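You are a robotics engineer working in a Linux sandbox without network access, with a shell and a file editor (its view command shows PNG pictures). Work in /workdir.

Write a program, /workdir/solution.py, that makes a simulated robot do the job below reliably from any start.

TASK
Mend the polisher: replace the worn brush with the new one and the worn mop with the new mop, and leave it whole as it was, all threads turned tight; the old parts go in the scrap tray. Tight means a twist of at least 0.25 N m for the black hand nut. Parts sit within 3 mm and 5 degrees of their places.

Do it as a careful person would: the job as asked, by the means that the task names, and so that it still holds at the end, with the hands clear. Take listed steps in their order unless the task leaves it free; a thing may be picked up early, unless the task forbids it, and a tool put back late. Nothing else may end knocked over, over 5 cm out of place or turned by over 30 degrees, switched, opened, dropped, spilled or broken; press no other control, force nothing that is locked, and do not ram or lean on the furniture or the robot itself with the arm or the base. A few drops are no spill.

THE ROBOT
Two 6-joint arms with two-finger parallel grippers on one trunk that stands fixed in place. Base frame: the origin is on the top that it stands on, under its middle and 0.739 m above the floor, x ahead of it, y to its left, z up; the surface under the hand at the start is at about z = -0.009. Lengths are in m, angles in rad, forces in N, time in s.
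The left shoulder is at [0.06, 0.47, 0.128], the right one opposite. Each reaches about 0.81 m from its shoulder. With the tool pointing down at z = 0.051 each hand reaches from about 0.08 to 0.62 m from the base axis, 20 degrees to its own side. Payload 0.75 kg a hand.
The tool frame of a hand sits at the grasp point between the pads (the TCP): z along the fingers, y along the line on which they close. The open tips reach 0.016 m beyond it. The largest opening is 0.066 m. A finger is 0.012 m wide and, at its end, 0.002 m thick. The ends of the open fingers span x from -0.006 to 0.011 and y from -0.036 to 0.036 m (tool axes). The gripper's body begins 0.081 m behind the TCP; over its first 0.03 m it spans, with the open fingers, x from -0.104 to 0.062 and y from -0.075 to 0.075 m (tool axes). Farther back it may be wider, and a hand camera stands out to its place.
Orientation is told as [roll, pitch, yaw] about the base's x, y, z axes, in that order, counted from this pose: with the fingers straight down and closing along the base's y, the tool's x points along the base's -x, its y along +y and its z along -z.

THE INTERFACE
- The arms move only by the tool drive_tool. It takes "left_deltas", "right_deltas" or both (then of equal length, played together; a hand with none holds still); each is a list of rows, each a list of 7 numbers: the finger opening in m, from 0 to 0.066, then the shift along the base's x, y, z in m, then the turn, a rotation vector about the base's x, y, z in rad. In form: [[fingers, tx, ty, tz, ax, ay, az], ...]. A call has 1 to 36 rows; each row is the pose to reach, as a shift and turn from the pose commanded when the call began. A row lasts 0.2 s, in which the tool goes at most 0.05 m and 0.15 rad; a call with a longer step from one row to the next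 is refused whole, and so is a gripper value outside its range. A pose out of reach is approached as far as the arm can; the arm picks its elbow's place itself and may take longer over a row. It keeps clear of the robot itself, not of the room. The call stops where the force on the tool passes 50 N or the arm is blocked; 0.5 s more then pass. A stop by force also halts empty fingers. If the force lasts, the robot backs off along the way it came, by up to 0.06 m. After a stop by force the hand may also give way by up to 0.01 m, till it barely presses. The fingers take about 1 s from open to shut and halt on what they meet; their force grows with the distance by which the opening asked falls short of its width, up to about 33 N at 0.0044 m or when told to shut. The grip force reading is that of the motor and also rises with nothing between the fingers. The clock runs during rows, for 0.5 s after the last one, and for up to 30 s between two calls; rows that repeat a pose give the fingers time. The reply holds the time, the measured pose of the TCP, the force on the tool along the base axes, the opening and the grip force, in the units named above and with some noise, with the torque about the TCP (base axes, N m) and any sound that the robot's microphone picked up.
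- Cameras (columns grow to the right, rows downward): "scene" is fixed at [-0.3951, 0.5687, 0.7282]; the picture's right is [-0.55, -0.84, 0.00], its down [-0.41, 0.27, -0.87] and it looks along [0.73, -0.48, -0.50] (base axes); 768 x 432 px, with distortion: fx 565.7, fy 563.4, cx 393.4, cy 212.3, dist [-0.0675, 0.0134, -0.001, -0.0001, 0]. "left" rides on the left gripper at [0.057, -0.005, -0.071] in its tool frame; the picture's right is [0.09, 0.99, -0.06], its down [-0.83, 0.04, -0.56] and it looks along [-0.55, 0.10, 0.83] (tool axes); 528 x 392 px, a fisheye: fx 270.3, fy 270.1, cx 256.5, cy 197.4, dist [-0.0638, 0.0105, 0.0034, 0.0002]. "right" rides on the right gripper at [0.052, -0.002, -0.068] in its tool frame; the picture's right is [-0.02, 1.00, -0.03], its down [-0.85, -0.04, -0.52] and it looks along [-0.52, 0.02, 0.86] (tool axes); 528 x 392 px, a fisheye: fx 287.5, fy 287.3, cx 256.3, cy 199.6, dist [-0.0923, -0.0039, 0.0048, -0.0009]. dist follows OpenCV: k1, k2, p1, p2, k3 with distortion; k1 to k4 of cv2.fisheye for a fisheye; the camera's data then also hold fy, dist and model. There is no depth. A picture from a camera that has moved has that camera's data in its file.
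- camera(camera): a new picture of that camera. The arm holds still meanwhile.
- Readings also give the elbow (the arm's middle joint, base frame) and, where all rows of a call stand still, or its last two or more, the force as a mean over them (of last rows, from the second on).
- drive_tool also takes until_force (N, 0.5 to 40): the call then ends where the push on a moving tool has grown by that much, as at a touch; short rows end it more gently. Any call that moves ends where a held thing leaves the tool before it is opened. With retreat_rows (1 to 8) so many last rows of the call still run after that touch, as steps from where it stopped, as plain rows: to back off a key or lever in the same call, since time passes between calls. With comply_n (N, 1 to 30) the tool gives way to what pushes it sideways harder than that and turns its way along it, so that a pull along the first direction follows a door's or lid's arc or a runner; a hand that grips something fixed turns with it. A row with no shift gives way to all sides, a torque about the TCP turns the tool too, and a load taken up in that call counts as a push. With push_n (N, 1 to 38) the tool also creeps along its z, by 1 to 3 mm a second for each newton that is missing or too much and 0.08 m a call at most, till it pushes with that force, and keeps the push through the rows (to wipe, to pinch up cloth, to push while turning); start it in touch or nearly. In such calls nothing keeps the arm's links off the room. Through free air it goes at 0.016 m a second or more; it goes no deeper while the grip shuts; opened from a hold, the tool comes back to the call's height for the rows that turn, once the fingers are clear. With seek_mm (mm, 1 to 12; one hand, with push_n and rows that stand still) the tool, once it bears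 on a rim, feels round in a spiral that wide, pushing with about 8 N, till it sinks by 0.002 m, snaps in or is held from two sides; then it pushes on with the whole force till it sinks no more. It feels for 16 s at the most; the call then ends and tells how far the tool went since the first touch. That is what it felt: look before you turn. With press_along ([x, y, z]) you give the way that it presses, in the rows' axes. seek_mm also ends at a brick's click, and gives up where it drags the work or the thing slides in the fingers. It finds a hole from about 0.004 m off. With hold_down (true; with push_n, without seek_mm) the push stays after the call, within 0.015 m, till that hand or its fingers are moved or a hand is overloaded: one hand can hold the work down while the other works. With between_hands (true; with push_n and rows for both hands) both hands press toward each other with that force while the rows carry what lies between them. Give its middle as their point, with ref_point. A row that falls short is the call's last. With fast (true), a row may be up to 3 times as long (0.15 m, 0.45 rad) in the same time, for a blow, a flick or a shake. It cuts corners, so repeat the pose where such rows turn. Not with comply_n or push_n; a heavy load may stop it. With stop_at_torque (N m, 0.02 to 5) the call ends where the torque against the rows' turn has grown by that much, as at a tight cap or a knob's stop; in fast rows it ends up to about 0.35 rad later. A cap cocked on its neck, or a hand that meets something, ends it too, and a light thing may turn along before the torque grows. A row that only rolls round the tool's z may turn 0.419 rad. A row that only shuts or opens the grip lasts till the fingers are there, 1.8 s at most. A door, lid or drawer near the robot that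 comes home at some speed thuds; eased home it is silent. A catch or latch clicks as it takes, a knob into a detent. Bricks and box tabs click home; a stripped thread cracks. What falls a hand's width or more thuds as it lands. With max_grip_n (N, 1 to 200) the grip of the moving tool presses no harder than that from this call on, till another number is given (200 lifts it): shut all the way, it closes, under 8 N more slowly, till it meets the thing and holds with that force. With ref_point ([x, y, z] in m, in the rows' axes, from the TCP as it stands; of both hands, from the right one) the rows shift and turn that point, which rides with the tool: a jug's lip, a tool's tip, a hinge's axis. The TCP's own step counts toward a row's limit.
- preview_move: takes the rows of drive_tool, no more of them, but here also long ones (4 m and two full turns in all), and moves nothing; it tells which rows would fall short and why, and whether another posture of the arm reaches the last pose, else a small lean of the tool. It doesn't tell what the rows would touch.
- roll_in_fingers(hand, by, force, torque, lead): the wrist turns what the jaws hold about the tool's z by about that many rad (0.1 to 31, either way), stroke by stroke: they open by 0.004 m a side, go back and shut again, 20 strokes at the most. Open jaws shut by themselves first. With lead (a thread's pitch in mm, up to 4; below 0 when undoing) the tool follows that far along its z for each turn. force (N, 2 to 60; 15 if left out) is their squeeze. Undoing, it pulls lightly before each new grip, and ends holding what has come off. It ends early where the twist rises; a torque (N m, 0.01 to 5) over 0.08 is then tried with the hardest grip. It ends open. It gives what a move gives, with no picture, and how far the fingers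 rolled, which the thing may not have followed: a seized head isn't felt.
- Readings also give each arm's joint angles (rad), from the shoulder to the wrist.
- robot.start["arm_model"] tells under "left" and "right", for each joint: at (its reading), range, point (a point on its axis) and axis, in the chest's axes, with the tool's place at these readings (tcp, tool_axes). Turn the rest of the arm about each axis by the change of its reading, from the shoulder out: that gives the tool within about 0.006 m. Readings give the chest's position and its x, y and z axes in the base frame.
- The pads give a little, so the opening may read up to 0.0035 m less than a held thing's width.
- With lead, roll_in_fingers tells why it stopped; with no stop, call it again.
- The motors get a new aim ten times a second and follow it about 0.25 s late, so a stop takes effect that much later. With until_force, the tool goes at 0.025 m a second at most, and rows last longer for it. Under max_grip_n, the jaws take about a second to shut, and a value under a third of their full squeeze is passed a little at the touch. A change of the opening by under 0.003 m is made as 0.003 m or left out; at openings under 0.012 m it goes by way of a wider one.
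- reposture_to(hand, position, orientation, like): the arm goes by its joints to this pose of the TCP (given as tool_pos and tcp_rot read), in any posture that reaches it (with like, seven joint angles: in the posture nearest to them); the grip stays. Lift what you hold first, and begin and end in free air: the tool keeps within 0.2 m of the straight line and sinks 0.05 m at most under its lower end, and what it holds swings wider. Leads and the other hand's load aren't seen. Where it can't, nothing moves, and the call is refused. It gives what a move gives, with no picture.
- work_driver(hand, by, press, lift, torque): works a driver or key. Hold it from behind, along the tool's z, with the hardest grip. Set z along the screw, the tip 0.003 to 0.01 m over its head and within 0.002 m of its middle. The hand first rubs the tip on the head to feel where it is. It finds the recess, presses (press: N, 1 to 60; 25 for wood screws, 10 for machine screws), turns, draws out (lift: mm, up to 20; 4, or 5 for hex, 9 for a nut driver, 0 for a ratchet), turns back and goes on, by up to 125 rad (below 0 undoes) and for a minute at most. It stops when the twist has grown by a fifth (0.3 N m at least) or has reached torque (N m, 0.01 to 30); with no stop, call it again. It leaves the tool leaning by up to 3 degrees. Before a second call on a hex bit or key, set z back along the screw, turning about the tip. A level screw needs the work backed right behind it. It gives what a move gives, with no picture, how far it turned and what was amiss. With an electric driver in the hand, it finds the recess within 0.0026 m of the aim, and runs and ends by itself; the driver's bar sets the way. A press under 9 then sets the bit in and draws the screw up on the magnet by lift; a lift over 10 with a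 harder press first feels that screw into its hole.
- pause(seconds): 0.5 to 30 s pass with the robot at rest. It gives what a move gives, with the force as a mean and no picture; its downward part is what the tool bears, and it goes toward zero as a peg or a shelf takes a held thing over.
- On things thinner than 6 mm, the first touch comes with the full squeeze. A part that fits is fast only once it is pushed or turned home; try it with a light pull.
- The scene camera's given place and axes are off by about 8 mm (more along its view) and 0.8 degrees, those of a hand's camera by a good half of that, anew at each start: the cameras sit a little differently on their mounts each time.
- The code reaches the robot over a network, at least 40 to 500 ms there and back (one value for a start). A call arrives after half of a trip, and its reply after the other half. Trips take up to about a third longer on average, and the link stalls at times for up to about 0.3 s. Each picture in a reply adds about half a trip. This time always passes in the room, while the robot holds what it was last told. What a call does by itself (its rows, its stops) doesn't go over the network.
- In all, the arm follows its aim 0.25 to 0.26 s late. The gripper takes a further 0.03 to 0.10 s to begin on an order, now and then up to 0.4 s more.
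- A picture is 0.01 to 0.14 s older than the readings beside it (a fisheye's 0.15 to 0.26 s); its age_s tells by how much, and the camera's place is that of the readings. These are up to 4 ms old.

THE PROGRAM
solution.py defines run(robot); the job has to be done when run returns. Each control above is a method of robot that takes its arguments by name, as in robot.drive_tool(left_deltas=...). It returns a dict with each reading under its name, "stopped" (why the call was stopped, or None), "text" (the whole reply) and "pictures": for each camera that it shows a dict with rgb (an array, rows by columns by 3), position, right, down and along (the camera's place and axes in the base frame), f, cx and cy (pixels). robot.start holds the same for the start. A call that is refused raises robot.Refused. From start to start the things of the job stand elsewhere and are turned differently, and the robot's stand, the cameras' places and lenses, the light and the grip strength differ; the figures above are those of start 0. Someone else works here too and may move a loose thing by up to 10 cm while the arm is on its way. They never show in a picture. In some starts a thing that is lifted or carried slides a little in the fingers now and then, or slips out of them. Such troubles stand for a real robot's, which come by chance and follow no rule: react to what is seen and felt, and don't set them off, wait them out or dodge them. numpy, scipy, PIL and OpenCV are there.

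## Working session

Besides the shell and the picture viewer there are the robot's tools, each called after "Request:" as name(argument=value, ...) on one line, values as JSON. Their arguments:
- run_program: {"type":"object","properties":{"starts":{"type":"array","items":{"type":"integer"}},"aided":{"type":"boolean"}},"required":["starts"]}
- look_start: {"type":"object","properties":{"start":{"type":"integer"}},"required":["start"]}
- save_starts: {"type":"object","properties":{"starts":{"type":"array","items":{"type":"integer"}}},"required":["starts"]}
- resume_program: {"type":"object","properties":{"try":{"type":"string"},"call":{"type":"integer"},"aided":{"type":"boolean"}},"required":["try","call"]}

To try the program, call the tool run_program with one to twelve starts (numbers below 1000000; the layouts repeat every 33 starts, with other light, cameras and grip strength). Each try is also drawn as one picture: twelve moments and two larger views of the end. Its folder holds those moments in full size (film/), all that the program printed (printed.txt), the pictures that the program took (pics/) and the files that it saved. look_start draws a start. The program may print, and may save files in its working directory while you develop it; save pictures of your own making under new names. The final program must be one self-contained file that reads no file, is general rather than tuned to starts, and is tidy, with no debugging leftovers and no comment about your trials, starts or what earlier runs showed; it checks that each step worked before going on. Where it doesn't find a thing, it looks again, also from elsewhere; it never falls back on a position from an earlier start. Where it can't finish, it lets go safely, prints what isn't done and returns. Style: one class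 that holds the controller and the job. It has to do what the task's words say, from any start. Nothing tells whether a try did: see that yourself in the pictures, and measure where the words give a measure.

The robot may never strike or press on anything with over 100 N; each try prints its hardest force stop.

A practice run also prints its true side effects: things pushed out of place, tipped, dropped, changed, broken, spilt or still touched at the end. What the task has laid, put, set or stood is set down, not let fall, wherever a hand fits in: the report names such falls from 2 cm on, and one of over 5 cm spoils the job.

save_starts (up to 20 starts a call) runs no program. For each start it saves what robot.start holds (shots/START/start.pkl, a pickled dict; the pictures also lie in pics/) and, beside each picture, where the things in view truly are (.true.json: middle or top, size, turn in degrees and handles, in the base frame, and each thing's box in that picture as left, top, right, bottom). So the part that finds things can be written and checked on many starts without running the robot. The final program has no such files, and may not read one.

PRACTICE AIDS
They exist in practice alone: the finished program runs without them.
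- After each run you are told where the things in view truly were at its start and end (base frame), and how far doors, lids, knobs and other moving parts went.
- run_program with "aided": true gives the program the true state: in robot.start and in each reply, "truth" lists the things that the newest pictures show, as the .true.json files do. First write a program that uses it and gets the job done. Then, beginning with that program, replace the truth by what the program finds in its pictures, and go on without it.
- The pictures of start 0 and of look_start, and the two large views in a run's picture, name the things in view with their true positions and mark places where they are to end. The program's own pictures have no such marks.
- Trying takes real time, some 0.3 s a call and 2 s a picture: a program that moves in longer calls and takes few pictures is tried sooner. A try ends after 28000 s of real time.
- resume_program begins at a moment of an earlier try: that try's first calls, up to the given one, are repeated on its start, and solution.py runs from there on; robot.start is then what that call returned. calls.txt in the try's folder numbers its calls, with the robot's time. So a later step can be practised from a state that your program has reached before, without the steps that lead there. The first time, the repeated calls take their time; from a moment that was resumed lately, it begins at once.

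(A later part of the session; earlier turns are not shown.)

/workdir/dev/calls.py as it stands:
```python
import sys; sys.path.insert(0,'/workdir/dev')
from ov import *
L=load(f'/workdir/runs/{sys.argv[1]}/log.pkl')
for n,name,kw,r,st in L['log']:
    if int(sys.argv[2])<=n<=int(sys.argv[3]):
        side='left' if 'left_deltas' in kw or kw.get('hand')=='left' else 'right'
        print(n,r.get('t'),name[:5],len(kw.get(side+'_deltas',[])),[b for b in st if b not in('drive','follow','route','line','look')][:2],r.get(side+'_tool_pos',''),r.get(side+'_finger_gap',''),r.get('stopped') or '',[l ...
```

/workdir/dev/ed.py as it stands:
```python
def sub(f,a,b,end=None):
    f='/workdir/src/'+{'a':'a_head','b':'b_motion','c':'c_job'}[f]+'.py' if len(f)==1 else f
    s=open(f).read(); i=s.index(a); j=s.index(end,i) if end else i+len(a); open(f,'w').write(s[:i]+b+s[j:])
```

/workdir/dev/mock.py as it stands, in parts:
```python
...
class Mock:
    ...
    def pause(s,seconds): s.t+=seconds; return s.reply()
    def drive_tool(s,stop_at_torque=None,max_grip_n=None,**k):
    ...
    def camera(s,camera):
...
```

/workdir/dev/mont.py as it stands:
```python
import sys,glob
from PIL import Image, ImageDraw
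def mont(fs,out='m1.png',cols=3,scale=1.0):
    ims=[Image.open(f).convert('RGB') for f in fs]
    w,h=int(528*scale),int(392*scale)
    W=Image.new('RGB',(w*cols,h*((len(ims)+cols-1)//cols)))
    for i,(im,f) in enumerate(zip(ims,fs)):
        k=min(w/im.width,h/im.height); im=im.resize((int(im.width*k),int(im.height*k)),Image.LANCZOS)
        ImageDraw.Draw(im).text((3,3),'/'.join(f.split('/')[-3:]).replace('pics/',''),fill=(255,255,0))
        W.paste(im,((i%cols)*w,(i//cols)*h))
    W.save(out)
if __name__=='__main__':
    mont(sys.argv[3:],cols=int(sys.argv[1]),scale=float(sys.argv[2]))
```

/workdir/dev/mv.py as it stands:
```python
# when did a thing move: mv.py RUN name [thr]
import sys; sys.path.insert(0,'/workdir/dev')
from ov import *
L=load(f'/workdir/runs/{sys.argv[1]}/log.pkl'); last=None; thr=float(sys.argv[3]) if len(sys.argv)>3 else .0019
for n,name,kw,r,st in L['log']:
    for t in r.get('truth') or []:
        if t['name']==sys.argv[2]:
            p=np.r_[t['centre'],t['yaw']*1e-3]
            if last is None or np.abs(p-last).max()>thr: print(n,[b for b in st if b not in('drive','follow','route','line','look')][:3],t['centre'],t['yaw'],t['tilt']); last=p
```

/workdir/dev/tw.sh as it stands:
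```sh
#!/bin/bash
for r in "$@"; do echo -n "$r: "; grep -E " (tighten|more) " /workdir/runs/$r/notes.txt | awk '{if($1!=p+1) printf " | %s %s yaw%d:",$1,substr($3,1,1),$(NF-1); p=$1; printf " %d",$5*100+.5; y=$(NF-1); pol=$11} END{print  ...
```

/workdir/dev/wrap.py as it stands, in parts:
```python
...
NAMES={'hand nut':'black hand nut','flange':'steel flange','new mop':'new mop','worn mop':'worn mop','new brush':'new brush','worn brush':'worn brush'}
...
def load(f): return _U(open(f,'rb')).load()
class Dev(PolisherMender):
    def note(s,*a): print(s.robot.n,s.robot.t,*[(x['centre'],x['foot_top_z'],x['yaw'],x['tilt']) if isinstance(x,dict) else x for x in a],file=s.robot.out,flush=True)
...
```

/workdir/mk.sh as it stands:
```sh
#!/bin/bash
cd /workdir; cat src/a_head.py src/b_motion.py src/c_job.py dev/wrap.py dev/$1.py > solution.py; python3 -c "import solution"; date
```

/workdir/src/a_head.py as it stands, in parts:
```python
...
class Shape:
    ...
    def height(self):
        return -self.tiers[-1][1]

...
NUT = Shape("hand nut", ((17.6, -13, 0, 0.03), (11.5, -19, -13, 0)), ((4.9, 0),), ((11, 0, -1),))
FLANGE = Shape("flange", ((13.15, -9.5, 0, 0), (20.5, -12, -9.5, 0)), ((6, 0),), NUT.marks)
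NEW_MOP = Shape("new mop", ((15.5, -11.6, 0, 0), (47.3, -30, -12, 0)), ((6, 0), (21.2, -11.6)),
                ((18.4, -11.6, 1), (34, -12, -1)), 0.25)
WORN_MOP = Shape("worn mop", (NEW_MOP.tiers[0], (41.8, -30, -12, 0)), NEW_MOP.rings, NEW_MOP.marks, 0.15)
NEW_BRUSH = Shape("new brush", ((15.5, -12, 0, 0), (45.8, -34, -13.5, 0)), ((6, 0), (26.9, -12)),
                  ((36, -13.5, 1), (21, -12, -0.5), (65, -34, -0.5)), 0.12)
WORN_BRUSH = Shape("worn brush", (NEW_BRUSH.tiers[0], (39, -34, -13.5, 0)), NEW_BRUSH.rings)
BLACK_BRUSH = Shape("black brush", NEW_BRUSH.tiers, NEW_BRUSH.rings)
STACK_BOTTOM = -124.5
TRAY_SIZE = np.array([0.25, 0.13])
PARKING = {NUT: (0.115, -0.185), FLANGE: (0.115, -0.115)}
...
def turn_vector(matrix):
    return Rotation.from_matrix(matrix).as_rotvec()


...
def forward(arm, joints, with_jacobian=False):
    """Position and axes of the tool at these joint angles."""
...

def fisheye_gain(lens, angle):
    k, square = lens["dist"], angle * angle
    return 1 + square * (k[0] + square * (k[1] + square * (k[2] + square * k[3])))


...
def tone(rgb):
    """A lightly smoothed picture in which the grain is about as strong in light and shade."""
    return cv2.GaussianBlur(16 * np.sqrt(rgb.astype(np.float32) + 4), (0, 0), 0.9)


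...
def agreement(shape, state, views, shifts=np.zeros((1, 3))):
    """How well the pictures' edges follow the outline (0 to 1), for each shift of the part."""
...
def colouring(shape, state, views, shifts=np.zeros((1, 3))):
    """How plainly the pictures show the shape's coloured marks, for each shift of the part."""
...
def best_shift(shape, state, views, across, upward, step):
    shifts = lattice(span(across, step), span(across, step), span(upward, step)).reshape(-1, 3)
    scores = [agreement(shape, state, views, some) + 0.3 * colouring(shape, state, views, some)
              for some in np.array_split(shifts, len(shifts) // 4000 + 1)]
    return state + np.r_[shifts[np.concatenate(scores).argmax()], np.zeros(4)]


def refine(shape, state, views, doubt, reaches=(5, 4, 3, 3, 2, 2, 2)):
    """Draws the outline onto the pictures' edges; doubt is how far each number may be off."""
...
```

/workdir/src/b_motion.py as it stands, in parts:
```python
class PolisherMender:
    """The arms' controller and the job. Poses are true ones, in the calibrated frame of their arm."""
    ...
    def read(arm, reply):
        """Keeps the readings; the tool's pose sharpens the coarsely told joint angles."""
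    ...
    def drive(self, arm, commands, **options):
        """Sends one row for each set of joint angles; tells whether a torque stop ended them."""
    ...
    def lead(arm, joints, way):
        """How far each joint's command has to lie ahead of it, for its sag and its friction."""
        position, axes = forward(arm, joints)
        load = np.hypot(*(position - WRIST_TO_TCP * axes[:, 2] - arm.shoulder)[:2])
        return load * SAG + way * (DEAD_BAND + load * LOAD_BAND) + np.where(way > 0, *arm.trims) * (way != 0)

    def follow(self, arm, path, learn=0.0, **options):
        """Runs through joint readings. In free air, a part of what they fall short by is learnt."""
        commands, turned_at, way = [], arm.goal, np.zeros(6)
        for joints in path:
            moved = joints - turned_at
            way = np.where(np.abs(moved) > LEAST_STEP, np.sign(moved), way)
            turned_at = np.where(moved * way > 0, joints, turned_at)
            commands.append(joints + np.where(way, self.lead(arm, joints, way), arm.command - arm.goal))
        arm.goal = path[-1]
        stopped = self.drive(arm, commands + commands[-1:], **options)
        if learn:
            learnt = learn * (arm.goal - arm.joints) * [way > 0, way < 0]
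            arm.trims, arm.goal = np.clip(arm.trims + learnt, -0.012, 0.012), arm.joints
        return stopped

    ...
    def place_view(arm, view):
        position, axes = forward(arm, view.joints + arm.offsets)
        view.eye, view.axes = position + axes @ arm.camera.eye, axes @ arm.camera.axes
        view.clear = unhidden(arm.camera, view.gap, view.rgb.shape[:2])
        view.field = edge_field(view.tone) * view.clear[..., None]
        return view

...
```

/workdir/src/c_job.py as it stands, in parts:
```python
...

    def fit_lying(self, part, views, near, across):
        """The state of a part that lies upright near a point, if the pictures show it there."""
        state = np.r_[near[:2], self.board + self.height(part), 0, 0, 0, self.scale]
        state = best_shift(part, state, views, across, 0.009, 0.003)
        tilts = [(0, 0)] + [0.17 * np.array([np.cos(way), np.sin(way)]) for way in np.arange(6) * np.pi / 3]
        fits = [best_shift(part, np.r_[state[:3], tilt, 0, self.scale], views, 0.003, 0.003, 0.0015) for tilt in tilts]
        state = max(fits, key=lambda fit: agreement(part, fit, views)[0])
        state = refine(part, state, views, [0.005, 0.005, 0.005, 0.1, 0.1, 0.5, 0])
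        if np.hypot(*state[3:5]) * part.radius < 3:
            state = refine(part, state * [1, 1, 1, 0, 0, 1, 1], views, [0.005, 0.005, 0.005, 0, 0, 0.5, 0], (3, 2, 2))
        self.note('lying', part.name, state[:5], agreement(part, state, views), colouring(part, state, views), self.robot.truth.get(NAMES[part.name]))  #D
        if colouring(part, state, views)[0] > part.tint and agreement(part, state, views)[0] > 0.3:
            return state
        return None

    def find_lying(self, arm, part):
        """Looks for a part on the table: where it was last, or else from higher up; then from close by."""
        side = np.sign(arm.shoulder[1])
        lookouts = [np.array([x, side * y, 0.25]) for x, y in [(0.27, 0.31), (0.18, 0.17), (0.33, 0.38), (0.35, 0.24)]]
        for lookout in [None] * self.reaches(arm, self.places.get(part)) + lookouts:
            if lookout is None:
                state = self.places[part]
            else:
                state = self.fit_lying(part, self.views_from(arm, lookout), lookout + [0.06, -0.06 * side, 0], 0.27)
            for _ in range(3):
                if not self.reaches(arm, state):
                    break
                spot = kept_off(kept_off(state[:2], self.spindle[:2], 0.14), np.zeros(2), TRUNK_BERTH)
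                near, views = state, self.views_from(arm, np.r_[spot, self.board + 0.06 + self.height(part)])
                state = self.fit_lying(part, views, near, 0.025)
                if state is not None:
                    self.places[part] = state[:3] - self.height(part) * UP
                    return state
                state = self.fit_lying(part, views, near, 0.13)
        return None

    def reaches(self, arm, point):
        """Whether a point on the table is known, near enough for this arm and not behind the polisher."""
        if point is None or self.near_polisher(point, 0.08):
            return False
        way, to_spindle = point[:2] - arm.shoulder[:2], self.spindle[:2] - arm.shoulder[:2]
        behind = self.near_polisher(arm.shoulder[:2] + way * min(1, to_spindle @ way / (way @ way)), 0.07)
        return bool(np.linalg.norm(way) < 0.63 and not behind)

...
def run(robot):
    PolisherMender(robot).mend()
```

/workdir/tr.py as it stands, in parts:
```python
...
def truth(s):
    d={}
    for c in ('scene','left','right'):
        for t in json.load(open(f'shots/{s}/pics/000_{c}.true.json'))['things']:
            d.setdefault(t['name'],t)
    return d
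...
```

```bash
cd /workdir && ls runs/027_start30/ck_* | tr '\n' ' '; cat > dev/x10.py <<'E'
RESUME=('027_start30',420)
def experiment(m):
    L=load('/workdir/runs/027_start30/log.pkl'); r=m.robot
    def pic(tag):
        rep=r.camera(camera='left'); cv2.imwrite(f'p_{tag}.png',rep['pictures']['left']['rgb'][...,::-1]); t=r.truth['new mop']; print(tag,t['centre'],t['foot_top_z'],t['tilt'],r.last['left_tool_pos'],r.last['left_finger_gap'])
    pic('416')
    for n,name,kw,rep,st in L['log']:
        if 417<=n<=419:
            getattr(r,name)(**kw); pic(str(n))
E
./mk.sh x10; sed -n 414,422p runs/027_start30/calls.txt | cut -c1-150
```

```text
runs/027_start30/ck_172.pkl runs/027_start30/ck_210.pkl runs/027_start30/ck_250.pkl runs/027_start30/ck_295.pkl runs/027_start30/ck_332.pkl runs/027_start30/ck_355.pkl runs/027_start30/ck_384.pkl runs/027_start30/ck_420.pkl runs/027_start30/ck_452.pkl runs/027_start30/ck_46.pkl runs/027_start30/ck_478.pkl runs/027_start30/ck_492.pkl runs/027_start30/ck_514.pkl runs/027_start30/ck_528.pkl runs/027_start30/ck_550.pkl runs/027_start30/ck_732.pkl runs/027_start30/ck_741.pkl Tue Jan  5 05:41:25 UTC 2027
414 627.4 s drive_tool
415 628.5 s drive_tool
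416 629.7 s drive_tool
417 630.7 s drive_tool
418 631.9 s drive_tool
419 633.4 s drive_tool
420 638.0 s drive_tool
421 641.7 s drive_tool
422 643.0 s drive_tool
```

Request:
resume_program(try="027_start30", call=416, aided=true)

```text
start 30: the program ran to its end; ended at 635 s after 7 calls; force stops 0; side effects: bp mop is still touched; picture: runs/028_start30/film.png
truly, at the start (base frame, m): black disc brush middle [0.332, -0.008, 0.094], turned -89.0 degrees; new brush middle [0.291, 0.187, 0.017], turned -123.0 degrees; new mop middle [0.242, 0.44, 0.007], turned 11.0 degrees; steel flange middle [0.332, -0.008, 0.176], turned -89.0 degrees; black hand nut middle [0.332, -0.008, 0.191], turned -80.0 degrees; worn brush middle [0.332, -0.008, 0.126], turned -89.0 degrees; worn mop middle [0.332, -0.008, 0.156], turned -89.0 degrees; scrap top [0.333, -0.302, 0.006], turned 97.0 degrees; scrap tray middle [0.333, -0.302, 0.017], turned 97.0 degrees; shoe polisher middle [0.332, -0.008, 0.098], turned -89.0 degrees; polisher leaflet middle [0.569, 0.299, 0.125], turned -89.0 degrees; polisher work board middle [0.322, -0.008, -0.003], turned -89.0 degrees
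truly, at the end (base frame, m): black disc brush middle [0.332, -0.008, 0.094], turned -89.0 degrees; new brush middle [0.332, -0.007, 0.126], turned -176.0 degrees; new mop middle [0.128, 0.046, 0.047], turned -60.0 degrees; steel flange middle [0.109, -0.104, -0.002], turned -70.0 degrees; black hand nut middle [0.112, -0.182, 0.001], turned 5.0 degrees; worn brush middle [0.282, -0.301, 0.022], turned -100.0 degrees; worn mop middle [0.387, -0.29, 0.02], turned -120.0 degrees; scrap top [0.334, -0.302, 0.006], turned 97.0 degrees; shoe polisher middle [0.332, -0.008, 0.098], turned -89.0 degrees; polisher work board middle [0.322, -0.008, -0.003], turned -89.0 degrees; scrap tray middle [0.334, -0.302, 0.017], turned 97.0 degrees
416 [0.12, 0.051, 0.007] [-0.008, 0.021] 1 [0.1229, 0.0452, 0.0299] 0.0274
417 [0.121, 0.047, 0.009] [-0.006, 0.023] 1 [0.1234, 0.0422, 0.0326] 0.0274
418 [0.128, 0.048, 0.008] [-0.008, 0.023] 2 [0.1236, 0.0418, 0.0322] 0.0414
419 [0.128, 0.046, 0.047] [0.032, 0.063] 2 [0.1245, 0.0404, 0.0716] 0.0414
```

```bash
cd /workdir && python dev/mont.py 2 1.2 runs/028_start30/p_416.png runs/028_start30/p_417.png runs/028_start30/p_418.png runs/028_start30/p_419.png
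```

```text
(no output)
```

View /workdir/m1.png

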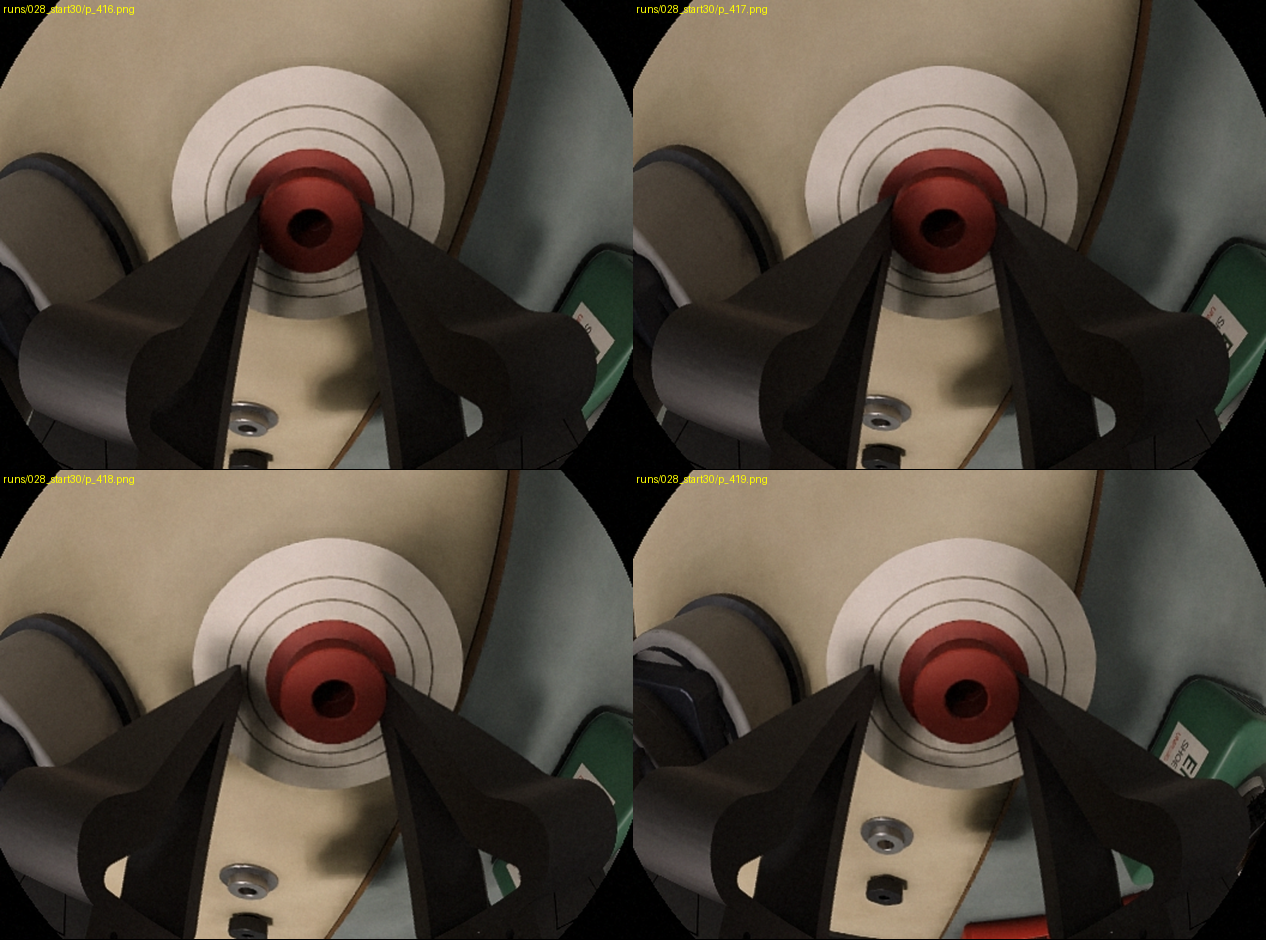

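```bash
cd /workdir; cat > dev/x10.py <<'E'
RESUME=('027_start30',420)
def experiment(m):
    L=load('/workdir/runs/027_start30/log.pkl'); r=m.robot
    def pic(tag):
        rep=r.camera(camera='left'); cv2.imwrite(f'p_{tag}.png',rep['pictures']['left']['rgb'][...,::-1]); t=r.truth['new mop']; print(tag,t['centre'],t['foot_top_z'],t['tilt'],r.last['left_tool_pos'],r.last['left_finger_gap'])
    for n,name,kw,rep,st in L['log']:
        if 417<=n<=418:
            getattr(r,name)(**kw); pic(str(n))
    r.drive_tool(left_deltas=[[.0414,0,0,.014,0,0,0]]*2); pic('up')
    for k in range(3):
        r.drive_tool(left_deltas=[[.0414,0,0,0,0,0,a] for a in (.14,0,-.14,0,.14,0,-.14,0)]); pic(f'wig{k}')
    r.drive_tool(left_deltas=[[.066,0,0,0,0,0,0]]); pic('wide')
    r.pause(seconds=5); pic('wait')
E
./mk.sh x10
```

```text
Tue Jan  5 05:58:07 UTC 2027
```

Request:
resume_program(try="027_start30", call=416, aided=true)

```text
start 30: the program ran to its end; ended at 651 s after 16 calls; force stops 0; side effects: the hand isn't clear of bp mop; picture: runs/029_start30/film.png
truly, at the start (base frame, m): black disc brush middle [0.332, -0.008, 0.094], turned -89.0 degrees; new brush middle [0.291, 0.187, 0.017], turned -123.0 degrees; new mop middle [0.242, 0.44, 0.007], turned 11.0 degrees; steel flange middle [0.332, -0.008, 0.176], turned -89.0 degrees; black hand nut middle [0.332, -0.008, 0.191], turned -80.0 degrees; worn brush middle [0.332, -0.008, 0.126], turned -89.0 degrees; worn mop middle [0.332, -0.008, 0.156], turned -89.0 degrees; scrap top [0.333, -0.302, 0.006], turned 97.0 degrees; scrap tray middle [0.333, -0.302, 0.017], turned 97.0 degrees; shoe polisher middle [0.332, -0.008, 0.098], turned -89.0 degrees; polisher leaflet middle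 [0.569, 0.299, 0.125], turned -89.0 degrees; polisher work board middle [0.322, -0.008, -0.003], turned -89.0 degrees
truly, at the end (base frame, m): black disc brush middle [0.332, -0.008, 0.094], turned -89.0 degrees; new brush middle [0.332, -0.007, 0.126], turned -176.0 degrees; new mop middle [0.127, 0.048, 0.007], turned -60.0 degrees; steel flange middle [0.109, -0.104, -0.002], turned -70.0 degrees; black hand nut middle [0.112, -0.182, 0.001], turned 5.0 degrees; worn brush middle [0.282, -0.301, 0.022], turned -100.0 degrees; worn mop middle [0.387, -0.29, 0.02], turned -120.0 degrees; scrap top [0.334, -0.302, 0.006], turned 97.0 degrees; polisher work board middle [0.322, -0.008, -0.003], turned -89.0 degrees; shoe polisher middle [0.332, -0.008, 0.098], turned -89.0 degrees; scrap tray middle [0.334, -0.302, 0.017], turned 97.0 degrees
417 [0.121, 0.047, 0.009] [-0.006, 0.024] 1 [0.1236, 0.0423, 0.0323] 0.0274
418 [0.128, 0.047, 0.009] [-0.007, 0.024] 2 [0.1238, 0.0409, 0.0327] 0.0414
up [0.127, 0.05, 0.013] [-0.003, 0.028] 2 [0.1231, 0.0441, 0.0369] 0.0414
wig0 [0.127, 0.048, 0.017] [0.002, 0.033] 2 [0.1233, 0.0419, 0.0415] 0.0414
wig1 [0.127, 0.048, 0.007] [-0.007, 0.021] 0 [0.1229, 0.0424, 0.0419] 0.0414
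wig2 [0.127, 0.048, 0.007] [-0.007, 0.021] 0 [0.1235, 0.0421, 0.0424] 0.0414
wide [0.127, 0.048, 0.007] [-0.007, 0.021] 0 [0.1238, 0.0422, 0.0424] 0.066
wait [0.127, 0.048, 0.007] [-0.007, 0.021] 0 [0.1238, 0.0422, 0.0424] 0.066
```

```bash
cd /workdir && grep -B12 -A60 "TROUBLE" runs/027_start23/notes.txt | grep -v '^  ' | head -44 | cut -c1-210; python dev/mv.py 027_start23 'black disc brush' 2>&1 | tail -20 | cut -c1-200
```

```text
339 451.4 up p [0.3458 0.0163 0.2388] e [ 2.1  0.9 -0.7] [ 0.3 -0.1 -0. ] F [ -9.1 -15.5  -9.2] T [ 0.26 -0.19 -0.05] gap 0.0279 [0.347, 0.012, 0.226] [0.211, 0.241] -95.0 0
341 454.8 inhand worn mop [ 1.4 -0.1 -1.3 -0.  -0.  -0.9] [0.6938] ([0.432, -0.253, 0.113], [0.098, 0.128], -124.0, 0)
341 454.8 tray 0.10135696482968706 [array([ 0.378, -0.261]), array([0.9781, 0.2079])] ([0.376, -0.26, 0.014], [0.0, 0.029], 101.0, 0)
344 459.1 lower 2.1 [  85.8 -264.9] p [ 0.4291 -0.2507  0.0336] F [3.  1.5 4.2] T [-0.15  0.25  0.03] gap 0.0278 [0.432, -0.253, 0.02] [0.005, 0.034] -124.0 0
345 460.1 lower 0.6 [  85.8 -265.1] p [ 0.4289 -0.251   0.0321] F [ 0.8 -0.2  9.6] T [-0.5   0.46 -0.15] gap 0.0278 [0.431, -0.253, 0.018] [0.004, 0.033] -124.0 0
346 461.1 lower 0.3 [  86.5 -264.8] p [ 0.4294 -0.2508  0.0318] F [-1.9 -0.9 16. ] T [-0.69  0.42 -0.19] gap 0.0278 [0.432, -0.253, 0.018] [0.004, 0.033] -125.0 0
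355 470.9 lying worn mop [ 0.4469 -0.2751  0.0293  0.0457 -0.1072] [0.1278] [0.1552] ([0.437, -0.27, 0.065], [0.039, 0.091], -125.0, 15)
355 470.9 lying worn mop [ 0.4489 -0.2894  0.0186 -0.1771  0.0059] [0.2209] [0.2173] ([0.437, -0.27, 0.065], [0.039, 0.091], -125.0, 15)
361 479.3 lying worn mop [ 0.1194 -0.1981  0.0186 -0.      0.    ] [0.3366] [-0.0298] ([0.271, -0.334, 0.242], [0.211, 0.273], -117.0, 21)
367 493.0 lying worn mop [ 0.1146 -0.1864  0.0094  0.      0.    ] [0.5209] [-0.0151] ([0.183, -0.211, 0.01], [-0.011, 0.031], -124.0, 6)
373 508.0 lying worn mop [ 0.1787 -0.2137  0.0163 -0.0012 -0.1016] [0.6063] [0.4671] ([0.183, -0.211, 0.01], [-0.011, 0.031], -124.0, 6)
379 522.7 lying worn mop [ 0.1775 -0.2114  0.0188 -0.0152 -0.1196] [0.675] [0.5985] ([0.183, -0.211, 0.01], [-0.011, 0.031], -124.0, 6)
379 522.7 TROUBLE the worn mop doesn't lie where it was put
Traceback (most recent call last):
RuntimeError: the worn mop doesn't lie where it was put
379 522.7 CHECKPOINT trouble 05:06:33
393 540.6 stack [0.3432 0.0137 0.1902 0.965 ] [(2, 0.48, 0.0), (3, 0.26, 0.0)] rise nan
399 548.6 tray 0.8822486845749098 [array([ 0.378, -0.261]), array([0.9781, 0.2079])] ([0.377, -0.26, 0.014], [0.0, 0.029], 101.0, 0)
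405 556.7 stack [0.3431 0.0138 0.1901 0.965 ] [(2, 0.5, 0.0), (3, 0.27, 0.0)] rise nan
411 564.9 lying worn mop [ 0.1775 -0.2112  0.0188 -0.0052 -0.101 ] [0.6724] [0.5965] ([0.183, -0.211, 0.01], [-0.011, 0.031], -124.0, 6)
419 574.6 grasp p [ 0.1776 -0.2099  0.0259] e [0.6 1.  1.2] [-5.   2.8 -0.3] F [-4.7 -3.  23.3] T [-0.77 -0.17 -0.25] gap 0.0437 [0.183, -0.211, 0.01] [-0.011, 0.031] -124.0 6
422 577.0 inhand worn mop [ 2.1 -0.1 -2.2 -0.  -0.  80.9] [0.614] ([0.183, -0.214, 0.015], [-0.005, 0.035], -125.0, 6)
424 580.8 inhand worn mop [-0.4  0.1  0.3  0.  -0.  32.2] [0.6749] ([0.43, -0.252, 0.115], [0.099, 0.131], -160.0, 2)
424 580.8 tray 0.1115480476322348 [array([ 0.378, -0.261]), array([0.9781, 0.2079])] ([0.377, -0.26, 0.014], [0.0, 0.029], 101.0, 0)
427 585.1 lower 2.9 [  85.5 -262.7] p [ 0.4292 -0.2485  0.0328] F [2.  1.3 5.3] T [-0.21  0.31  0.02] gap 0.0291 [0.432, -0.25, 0.02] [0.004, 0.036] -160.0 2
428 586.1 lower 1.6 [  86.2 -262.4] p [ 0.4298 -0.2483  0.0315] F [ 0.1  0.5 12.8] T [-0.53  0.56 -0.01] gap 0.0291 [0.433, -0.25, 0.019] [0.004, 0.034] -161.0 1
437 595.7 lying worn mop [ 0.4282 -0.2483  0.0236 -0.      0.    ] [0.765] [0.7296] ([0.432, -0.249, 0.018], [0.004, 0.033], -162.0, 0)
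437 595.7 CHECKPOINT remove ['worn mop'] 05:07:46
443 602.6 tray 0.6943782885627249 [array([ 0.378, -0.261]), array([0.9781, 0.2079])] ([0.377, -0.26, 0.014], [0.0, 0.029], 101.0, 0)
449 610.8 stack [0.3434 0.0137 0.1898 0.965 ] [(1, 0.34, 0.0), (2, 0.5, 0.0)] rise nan
455 618.3 grasp p [0.3446 0.0142 0.142 ] e [1.2 0.4 3.5] [ 0.7 -0.4 -0.1] F [ 7.3 12.4  9.6] T [-0.36  0.15  0.02] gap 0.0439 [0.346, 0.012, 0.128] [0.111, 0.144] -95.0 0
457 620.5 up p [0.3433 0.0149 0.1483] e [ 0.2 -0.4 -2. ] [-0.1  0.1 -0. ] F [-3.1 -5.8 -6.9] T [ 0.3  -0.17  0.01] gap 0.0279 [0.345, 0.011, 0.134] [0.117, 0.15] -95.0 0
458 621.9 up p [0.3438 0.0155 0.1766] e [0.7 0.2 2.9] [ 0.2 -0.1 -0. ] F [ -6.5 -10.   -7.7] T [ 0.28 -0.14 -0.02] gap 0.0279 [0.346, 0.011, 0.162] [0.145, 0.178] -95.0 0
459 623.3 up p [0.3437 0.0158 0.1976] e [0.7 0.5 0.6] [-0.   0.1 -0. ] F [-11.2 -17.5  -8.8] T [ 0.24 -0.24 -0.01] gap 0.0279 [0.345, 0.011, 0.183] [0.166, 0.199] -95.0 0
460 624.7 up p [0.3441 0.0154 0.2208] e [1.1 0.1 0.5] [ 0.1  0.1 -0.1] F [-10.9 -18.7 -11. ] T [ 0.22 -0.23 -0.1 ] gap 0.0279 [0.345, 0.011, 0.206] [0.19, 0.223] -95.0 0
461 626.1 up p [0.344  0.0151 0.2446] e [ 0.9 -0.2  0.9] [ 0.   0.1 -0.1] F [-11.5 -18.3 -11.1] T [ 0.24 -0.27 -0.07] gap 0.0279 [0.345, 0.01, 0.23] [0.213, 0.246] -95.0 0
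463 629.5 inhand worn brush [   1.    -0.1   -0.7    0.    -0.  -104.5] [0.4879] ([0.327, -0.274, 0.115], [0.098, 0.131], -118.0, 0)
463 629.5 tray 0.14124491830517863 [array([ 0.378, -0.267]), array([0.9781, 0.2079])] ([0.377, -0.26, 0.014], [0.0, 0.029], 101.0, 0)
466 634.0 lower 2.3 [ -16.1 -285.3] p [ 0.3273 -0.2713  0.0374] F [0.9 1.1 7.8] T [-0.38  0.29 -0.02] gap 0.0279 [0.33, -0.273, 0.02] [0.004, 0.037] -118.0 0
467 635.0 lower 2.3 [ -14.  -284.1] p [ 0.329  -0.2705  0.0374] F [-0.6 -1.  14. ] T [-0.46  0.36 -0.08] gap 0.0279 [0.332, -0.272, 0.02] [0.004, 0.036] -118.0 0
468 636.0 lower 2.1 [ -11.3 -281.9] p [ 0.3313 -0.2686  0.0372] F [-0.4 -1.3 21.4] T [-0.46  0.4  -0.11] gap 0.0279 [0.334, -0.271, 0.02] [0.004, 0.036] -119.0 0
477 645.6 lying worn brush [ 0.3294 -0.2702  0.0289 -0.      0.    ] [0.5921] [0.] ([0.333, -0.27, 0.02], [0.004, 0.036], -119.0, 0)
477 645.6 CHECKPOINT remove ['worn brush'] 05:08:52
484 656.3 spot [ 0.15    0.014  -0.0169] 0.018589646243677926 False
1 ['command_pose', 'survey', 'attempt'] [0.345, 0.011, 0.095] -94.0 0
837 ['roll', 'stroke', 'run_nut_down'] [0.339, 0.019, 0.095] -102.0 0
```

```bash
cd /workdir && grep -B7 -A30 "TROUBLE" runs/027_start5/notes.txt | grep -v '^  ' | head -24 | cut -c1-210; sh dev/tw.sh 027_start{16,21,23,24,25,26,29,30,32,11,5} | cut -c1-400
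```

```text
133 203.8 stack [ 0.3754 -0.0448  0.2025  0.952 ] [(5, 0.66, 0.66)] rise 6.702897877558536
143 219.1 stroke -2.40 twist -0.02 q6 -1.19 rise 6.7 pol -101.0 p [ 0.374  -0.0428  0.2114] F [0.9 3.1 4.5] T [ 0.21 -0.12 -0.01] gap 0.0316 [0.379, -0.049, 0.203] [0.194, 0.211] 153.0 0
146 222.0 stack [ 0.3755 -0.0448  0.2025  0.952 ] [(5, 0.54, 0.54)] rise 7.519469476381177
154 234.6 stroke -2.40 twist -0.02 q6 -1.20 rise 7.5 pol -101.0 p [ 0.3747 -0.0436  0.2129] F [-13.7 -17.8  -2.1] T [ 0.23 -0.06 -0.01] gap 0.0325 [0.379, -0.049, 0.203] [0.194, 0.212] -67.0 0
157 237.6 stack [ 0.3757 -0.0449  0.2025  0.952 ] [(5, 0.58, 0.58)] rise 8.075209585339259
163 244.9 up p [ 0.3755 -0.0435  0.2186] e [ 0.5  0.8 -7.3] [ 0.1 -0.1 -0.2] F [ -5.8  -6.7 -15. ] T [-0.29  0.22  0.02] gap 0.0313 [0.38, -0.048, 0.204] [0.195, 0.213] -60.0 0
164 246.4 up p [ 0.3752 -0.0439  0.2181] e [  0.2   0.4 -17.9] [ 0.5 -0.3 -0.2] F [  4.5   6.2 -14.9] T [ 0.2  -0.15 -0.03] gap 0.0313 [0.379, -0.049, 0.203] [0.194, 0.212] -60.0 0
164 246.4 TROUBLE the hand nut sticks on the spindle
Traceback (most recent call last):
RuntimeError: the hand nut sticks on the spindle
164 246.4 CHECKPOINT trouble 04:59:18
169 251.4 lower 2.1 [-0.5  0.7] p [ 0.3751 -0.0443  0.2179] F [15.  22.7  3.1] T [-0.36  0.26  0.01] gap 0.0313 [0.379, -0.049, 0.203] [0.194, 0.212] -60.0 0
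170 252.4 lower 2.2 [-0.5  0.8] p [ 0.3749 -0.0444  0.218 ] F [14.4 21.1  5.1] T [-0.38  0.28 -0.05] gap 0.0313 [0.379, -0.049, 0.203] [0.194, 0.212] -60.0 0
171 253.5 lower 2.4 [-0.4  0.7] p [ 0.3749 -0.0447  0.2182] F [13.9 20.3  6.9] T [-0.38  0.28 -0.01] gap 0.0313 [0.379, -0.049, 0.203] [0.194, 0.212] -59.0 0
181 268.0 stack [ 0.3757 -0.0447  0.203   0.952 ] [(4, 0.25, 0.0), (5, 0.64, 0.66)] rise 8.503951704969161
187 276.2 spot [ 0.114  -0.186   0.0009] 0.04018139839172363 False
193 284.4 stack [ 0.3758 -0.0447  0.2027  0.952 ] [(4, 0.3, 0.0), (5, 0.67, 0.68)] rise 8.259319584177888
198 290.3 stack [ 0.3758 -0.0444  0.2025  0.952 ] [(5, 0.66, 0.66)] rise 7.963349690224213
205 302.0 stroke -2.40 twist -0.05 q6 -1.19 rise 8.0 pol -101.0 p [ 0.3745 -0.0432  0.2113] F [3.2 5.5 4.2] T [-0.03  0.08 -0.05] gap 0.0316 [0.379, -0.049, 0.204] [0.195, 0.213] 82.0 0
208 304.9 stack [ 0.376  -0.0445  0.2025  0.952 ] [(5, 0.66, 0.66)] rise 8.537787715007184
216 317.5 stroke -2.40 twist -0.03 q6 -1.20 rise 8.5 pol -101.0 p [ 0.3737 -0.0413  0.2141] F [-6.1 -8.2  0.2] T [ 0.11 -0.09 -0.03] gap 0.0319 [0.379, -0.049, 0.204] [0.195, 0.213] -133.0 1
219 320.6 stack [ 0.376  -0.0444  0.2025  0.952 ] [(5, 0.59, 0.59)] rise 8.593447462686024
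223 325.7 up p [ 0.3771 -0.0432  0.2348] e [ 0.8  0.4 -1.6] [ 1.3 -0.8 -0. ] F [13.6 20.   7.8] T [-0.26  0.06 -0.04] gap 0.0313 [0.382, -0.047, 0.224] [0.213, 0.234] -134.0 4
224 326.8 up p [ 0.3772 -0.0432  0.2348] e [ 0.8  0.4 -1.6] [ 1.3 -0.8 -0. ] F [14.2 20.1  8.7] T [-0.24  0.07 -0.04] gap 0.0313 [0.382, -0.047, 0.224] [0.213, 0.234] -134.0 4
027_start16:  | 687 t yaw20: 16 25 28 31 32 27 26 32 23 25 23 16 20 14 | 707 t yaw16: 15 12 9 14 8 -3 -7 8 0 13 25 38 40 41 | 728 t yaw14: 20 30 44 44 43 51 46 52 58 -> yaw 8.0 pol -88.0
027_start21:  | 681 t yaw-11: 21 34 39 37 33 36 31 29 28 21 10 16 33 36 | 701 t yaw-13: 14 28 43 39 45 47 47 46 50 46 55 54 -> yaw -21.0 pol -88.0
027_start23:  | 944 t yaw-118: 25 26 28 35 40 38 38 39 41 42 49 45 46 52 | 964 t yaw-130: 20 38 47 50 49 53 58 -> yaw -134.0 pol -102.0
027_start24:  | 673 t yaw15: 25 27 25 30 31 25 35 39 37 43 43 36 37 34 | 696 t yaw6: 22 35 35 40 23 24 27 23 18 16 18 13 6 2 | 717 t yaw5: 7 0 5 16 24 38 25 45 48 52 55 -> yaw 3.0 pol -93.0
027_start25:  | 659 t yaw-19: 14 27 29 33 35 33 34 41 43 46 46 55 52 | 682 t yaw-30: 16 30 49 50 53 57 -> yaw -33.0 pol -86.0
027_start26:  | 636 t yaw-1: 13 21 23 23 23 27 29 29 29 36 39 41 38 49 | 656 t yaw-14: 18 45 44 47 49 49 50 58 -> yaw -20.0 pol -95.0
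027_start29:  | 768 t yaw-54: 24 29 29 30 32 35 29 27 30 26 21 23 19 22 | 791 t yaw-58: 12 16 14 11 9 6 0 3 0 15 20 31 35 36 | 813 t yaw-60: 9 31 36 36 36 38 42 41 37 37 47 49 44 49 -> yaw -72.0 pol -89.0
027_start30:  | 694 t yaw3: 12 25 24 27 27 29 35 30 35 38 36 38 41 45 | 715 t yaw-10: 16 29 44 49 53 51 55 -> yaw -15.0 pol -89.0
027_start32:  | 741 t yaw15: 9 32 37 44 45 48 51 51 54 | 761 t yaw8: 15 32 41 43 41 37 37 34 32 32 29 27 31 22 | 781 t yaw7: 18 16 15 21 31 37 41 49 55 -> yaw 6.0 pol -92.0
027_start11:  | 694 t yaw-80: 11 24 29 29 28 31 33 35 29 21 30 33 35 36 | 714 t yaw-89: 18 31 38 42 44 44 47 52 49 55 56 -> yaw -96.0 pol -92.0
027_start5:  | 742 t yaw3: 30 29 25 38 29 35 41 40 49 44 47 48 46 48 | 762 t yaw-8: 27 46 34 45 47 46 41 31 29 29 29 24 24 19 -> yaw -9.0 pol -101.0
```

```bash
cd /workdir && awk '$1>=690 && $1<=944' runs/027_start23/notes.txt | grep -E "stroke|STOP" | cut -c1-215; python dev/calls.py 027_start23 828 842 | cut -c1-200
```

```text
777 1042.8 stroke 1.52 twist 0.04 q6 0.75 rise 10.1 pol -95.0 p [0.3437 0.0128 0.2038] F [10.3 16.6 14.3] T [-0.55  0.05 -0.01] gap 0.0345 [0.345, 0.011, 0.203] [0.194, 0.213] -112.0 0
791 1060.9 stroke 1.52 twist 0.06 q6 0.76 rise 9.7 pol -95.0 p [0.3429 0.013  0.1992] F [ 9.3 14.6 12.5] T [-0.37  0.06  0.03] gap 0.0324 [0.345, 0.011, 0.203] [0.194, 0.212] 160.0 0
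800 1073.0 stroke 1.52 twist 0.08 q6 0.76 rise 9.4 pol -95.0 p [0.3429 0.0133 0.195 ] F [ 6.9 10.4  8.7] T [-0.29  0.16  0.07] gap 0.0319 [0.345, 0.011, 0.203] [0.194, 0.212] 75.0 0
813 1089.3 stroke 1.52 twist 0.07 q6 0.75 rise 9.1 pol -95.0 p [0.3445 0.0138 0.1967] F [2.5 3.7 1.4] T [ 0.05 -0.18  0.05] gap 0.0324 [0.345, 0.011, 0.202] [0.193, 0.211] -15.0 0
825 1108.7 stroke 5.80 twist 0.01 q6 2.90 rise 8.6 pol -95.0 p [0.3425 0.0139 0.1996] F [-11.4 -18.5  -7.5] T [ 0.2  -0.23  0.  ] gap 0.0329 [0.345, 0.011, 0.201] [0.192, 0.21] 6.0 0
837 1127.0 stroke 5.80 twist 0.05 q6 2.89 rise 7.4 pol -102.0 p [0.3372 0.0225 0.1967] F [10.7 22.5 10.1] T [-0.32  0.06  0.03] gap 0.0325 [0.34, 0.019, 0.2] [0.191, 0.209] 36.0 0
849 1147.0 stroke 5.80 twist 0.04 q6 2.90 rise 6.1 pol -102.0 p [0.3366 0.0208 0.1974] F [ -6.3 -10.6  -2.8] T [ 0.23 -0.29  0.02] gap 0.0326 [0.34, 0.019, 0.198] [0.189, 0.208] 71.0 0
862 1167.8 stroke 5.80 twist 0.08 q6 2.90 rise 4.4 pol -102.0 p [0.3366 0.0213 0.1969] F [ 6.2 10.6  4.7] T [-0.05 -0.05  0.07] gap 0.0326 [0.34, 0.019, 0.197] [0.188, 0.206] 106.0 0
877 1190.8 stroke 5.80 twist 0.06 q6 2.90 rise 3.3 pol -102.0 p [0.3368 0.022  0.1862] F [0.9 2.1 1.1] T [-0.24  0.1   0.05] gap 0.0308 [0.34, 0.019, 0.196] [0.187, 0.205] 138.0 0
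890 1218.8 stroke 2.70 twist 0.07 q6 1.34 rise 1.0 pol -102.0 p [0.3359 0.0216 0.1871] F [-0.8  0.5 -0.2] T [-0.39 -0.08  0.03] gap 0.0306 [0.34, 0.019, 0.195] [0.186, 0.204] -18.0 0
903 1242.5 stroke 2.70 twist 0.07 q6 1.34 rise 0.6 pol -102.0 p [0.3347 0.0218 0.1899] F [ -6.9 -12.1  -2.6] T [-0.15 -0.01  0.06] gap 0.0324 [0.34, 0.019, 0.195] [0.185, 0.204] -167.0 0
915 1267.9 stroke 2.70 twist 0.06 q6 1.34 rise 0.1 pol -102.0 p [0.3357 0.0209 0.1964] F [4.1 9.1 1.9] T [-0.68  0.14  0.01] gap 0.0347 [0.34, 0.019, 0.194] [0.185, 0.203] 37.0 0
929 1296.4 STOP stopped in row 34 (right hand): the torque grew by the amount asked; the commanded pose is now the measured one ['drive', 'follow', 'follow', 'roll', 'stroke', 'run_nut_down']
929 1296.4 stroke 2.70 twist -0.21 q6 1.28 rise -0.3 pol -102.0 p [0.3349 0.0207 0.1989] F [ 6.2 13.9  8.6] T [-0.54  0.27 -0.24] gap 0.0335 [0.34, 0.019, 0.193] [0.184, 0.202] -118.0 0
828 1113.0 drive 9 ['roll', 'face_nut'] [0.3446, 0.0144, 0.2136] 0.0559  []
829 None camer 0 ['face_nut', 'run_nut_down']    
830 1114.2 drive 2 ['shift', 'face_nut'] [0.3454, 0.016, 0.206] 0.0559  []
831 1115.2 drive 2 ['centre', 'face_nut'] [0.3445, 0.0134, 0.2062] 0.0559  []
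832 1116.2 drive 2 ['centre', 'face_nut'] [0.3451, 0.0119, 0.2101] 0.0559  []
833 1117.2 drive 2 ['centre', 'face_nut'] [0.3462, 0.0136, 0.2085] 0.0559  []
834 1119.6 drive 9 ['roll', 'stroke'] [0.3472, 0.0135, 0.2078] 0.0559  []
835 1122.0 drive 1 ['set_fingers', 'stroke'] [0.3472, 0.0144, 0.2084] 0.0325  []
836 1122.8 drive 1 ['bear', 'stroke'] [0.3471, 0.0145, 0.2083] 0.0324  []
837 1127.0 drive 16 ['roll', 'stroke'] [0.3389, 0.0216, 0.2064] 0.0325  []
838 1127.8 drive 1 ['bear', 'stroke'] [0.3389, 0.0216, 0.2064] 0.0325  []
839 1129.0 drive 1 ['set_fingers', 'stroke'] [0.339, 0.022, 0.2103] 0.0566  []
840 1131.4 drive 9 ['roll', 'face_nut'] [0.3394, 0.0217, 0.2105] 0.0566  []
841 None camer 0 ['face_nut', 'run_nut_down']    
842 1132.6 drive 2 ['centre', 'face_nut'] [0.3393, 0.0213, 0.2017] 0.0566  []
```

```bash
cd /workdir && grep -c "LOOK_ALIKES\|def clings" src/*.py; python - <<'E'
import sys; sys.path.insert(0,'dev')
from ed import sub
sub('a','STACK_BOTTOM = -124.5\n','LOOK_ALIKES = ((NUT, FLANGE), (NEW_MOP, WORN_MOP), (NEW_BRUSH, WORN_BRUSH))\nSTACK_BOTTOM = -124.5\n')
sub('a','def fisheye_gain(','''def too_long_a_row(arm, first, last):
    (at, rot), (position, axes) = forward(arm, first), forward(arm, last)
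    shift = np.linalg.norm(position - at)
    return shift > 0.045 or shift > 0.001 and np.linalg.norm(turn_vector(axes @ rot.T)) > 0.14


def fisheye_gain(''')
sub('b','''            commands.append(joints + np.where(way, self.lead(arm, joints, way), arm.command - arm.goal))
        arm.goal = path[-1]
        stopped = self.drive(arm, commands + commands[-1:], **options)
''','''            command = joints + np.where(way, self.lead(arm, joints, way), arm.command - arm.goal)
            commands += [(commands[-1] + command) / 2] * bool(too_long_a_row(arm, commands[-1], command)) + [command]
        arm.goal = path[-1]
        stopped = self.drive(arm, commands[1:] + commands[-1:], **options)
''')
sub('b','commands, turned_at, way = [], arm.goal','commands, turned_at, way = [arm.command], arm.goal')
sub('c','    def fit_lying(','''    def fit_lying(self, part, views, near, across):
        """The state that fits the pictures best for a part that lies upright near a point."""
        state = np.r_[near[:2], self.board + self.height(part), 0, 0, 0, self.scale]
        state = best_shift(part, state, views, across, 0.009, 0.003)
        tilts = [(0, 0)] + [0.17 * np.array([np.cos(way), np.sin(way)]) for way in np.arange(6) * np.pi / 3]
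        fits = [best_shift(part, np.r_[state[:3], tilt, 0, self.scale], views, 0.003, 0.003, 0.0015) for tilt in tilts]
        state = max(fits, key=lambda fit: agreement(part, fit, views)[0])
        state = refine(part, state, views, [0.005, 0.005, 0.005, 0.1, 0.1, 0.5, 0])
        if np.hypot(*state[3:5]) * part.radius < 3:
            state = refine(part, state * [1, 1, 1, 0, 0, 1, 1], views, [0.005, 0.005, 0.005, 0, 0, 0.5, 0], (3, 2, 2))
        return state

    def recognise(self, part, views, near, across):
        """The state of a part that lies near a point, if the pictures show it there and not its look-alike."""
        state = self.fit_lying(part, views, near, across)
        twin = next(other for pair in LOOK_ALIKES if part in pair for other in pair if other is not part)
        rival = agreement(twin, self.fit_lying(twin, views, state, 0.015), views)[0]
        self.note('lying', part.name, state[:5], agreement(part, state, views), round(rival, 2), colouring(part, state, views), self.robot.truth.get(NAMES[part.name]))  #D
        if colouring(part, state, views)[0] > part.tint and agreement(part, state, views)[0] > max(rival, 0.3):
            return state
        return None

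''','    def find_lying(')
s=open('src/c_job.py').read()
a=s.index('    def find_lying('); b=s.index('    def reaches(')
s=s[:a]+s[a:b].replace('self.fit_lying','self.recognise')+s[b:]
open('src/c_job.py','w').write(s)
E
./mk.sh x7; cat > dev/twin.py <<'E'
import sys,glob; sys.path.insert(0,'/workdir/dev')
from ov import *
from multiprocessing import Pool
def job(run):
    L=load(run+'/log.pkl'); S=L['state']; m=Dev.__new__(Dev); vars(m).update(S); out=[]
    V=[v for v in L['views'] if 'find_lying' in v['by']]
    for i in range(0,len(V)-1,2):
        views=[]
        for v in V[i:i+2]:
            v=SimpleNamespace(**v); v.tone=tone(v.rgb); views.append(PolisherMender.place_view(S[v.side],v))
        p=forward(S[v.side],v.joints+S[v.side].offsets)[0]; far=p[2]>.18
        for pair in LOOK_ALIKES:
            for part,twin in (pair,pair[::-1]):
                t=v.truth.get(NAMES[part.name])
                if not t or t['centre'][2]>.04 or np.linalg.norm(np.array(t['centre'][:2])-p[:2])>(.25 if far else .04) or (far and 'new' not in part.name): continue
                st=m.fit_lying(part,views,np.array(t['centre']),.021); s2=m.fit_lying(twin,views,st,.015)
                out.append((run[5:],v.n,part.name,far,agreement(part,st,views)[0],agreement(twin,s2,views)[0],colouring(twin,s2,views)[0]>twin.tint))
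    return out
if __name__=='__main__':
    cv2.setNumThreads(1)
    R=sum(Pool(2).map(job,sorted(glob.glob('runs/02[467]_*'))),[])
    for name in NAMES:
        for far in (False,True):
            X=[r for r in R if r[2]==name and r[3]==far]
            if X:
                d=np.array([r[4]-r[5] for r in X]); print(name,'far' if far else 'near',len(X),'own min %.2f'%min(r[4] for r in X),'margin',np.percentile(d,[0,10,50,100]).round(2),'twin colour ok',np.mean([r[6] for r in X]).round(2),[(X[k][0],X[k][1],round(float(d[k]),2)) for k in np.argsort(d)[:3]])
E
timeout 560 python dev/twin.py
```

```text
src/a_head.py:0
src/b_motion.py:0
src/c_job.py:0
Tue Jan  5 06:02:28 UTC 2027
hand nut near 53 own min 0.57 margin [0.25 0.33 0.39 0.49] twin colour ok 1.0 [('026_start27', 161, 0.25), ('027_start30', 519, 0.26), ('024_start9', 199, 0.3)]
flange near 51 own min 0.53 margin [0.08 0.19 0.23 0.37] twin colour ok 1.0 [('024_start15', 254, 0.08), ('027_start23', 314, 0.11), ('026_start16', 463, 0.16)]
new mop near 49 own min 0.76 margin [0.14 0.19 0.22 0.3 ] twin colour ok 1.0 [('026_start19', 413, 0.14), ('027_start5', 490, 0.15), ('024_start12', 461, 0.16)]
new mop far 51 own min 0.13 margin [-0.04  0.01  0.11  0.19] twin colour ok 0.96 [('027_start30', 396, -0.04), ('027_start30', 307, -0.03), ('027_start23', 489, -0.01)]
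worn mop near 29 own min 0.66 margin [0.07 0.13 0.18 0.21] twin colour ok 1.0 [('027_start23', 378, 0.07), ('027_start23', 410, 0.1), ('027_start29', 500, 0.12)]
new brush near 51 own min 0.66 margin [0.09 0.14 0.17 0.2 ] twin colour ok 1.0 [('027_start23', 524, 0.09), ('024_start12', 318, 0.1), ('027_start32', 364, 0.12)]
new brush far 24 own min 0.77 margin [0.01 0.04 0.06 0.11] twin colour ok 1.0 [('026_start15', 355, 0.01), ('026_start16', 301, 0.04), ('027_start11', 323, 0.04)]
worn brush near 25 own min 0.56 margin [-0.05 -0.03  0.02  0.07] twin colour ok 0.0 [('026_start27', 277, -0.05), ('024_start9', 315, -0.04), ('027_start21', 316, -0.04)]
```

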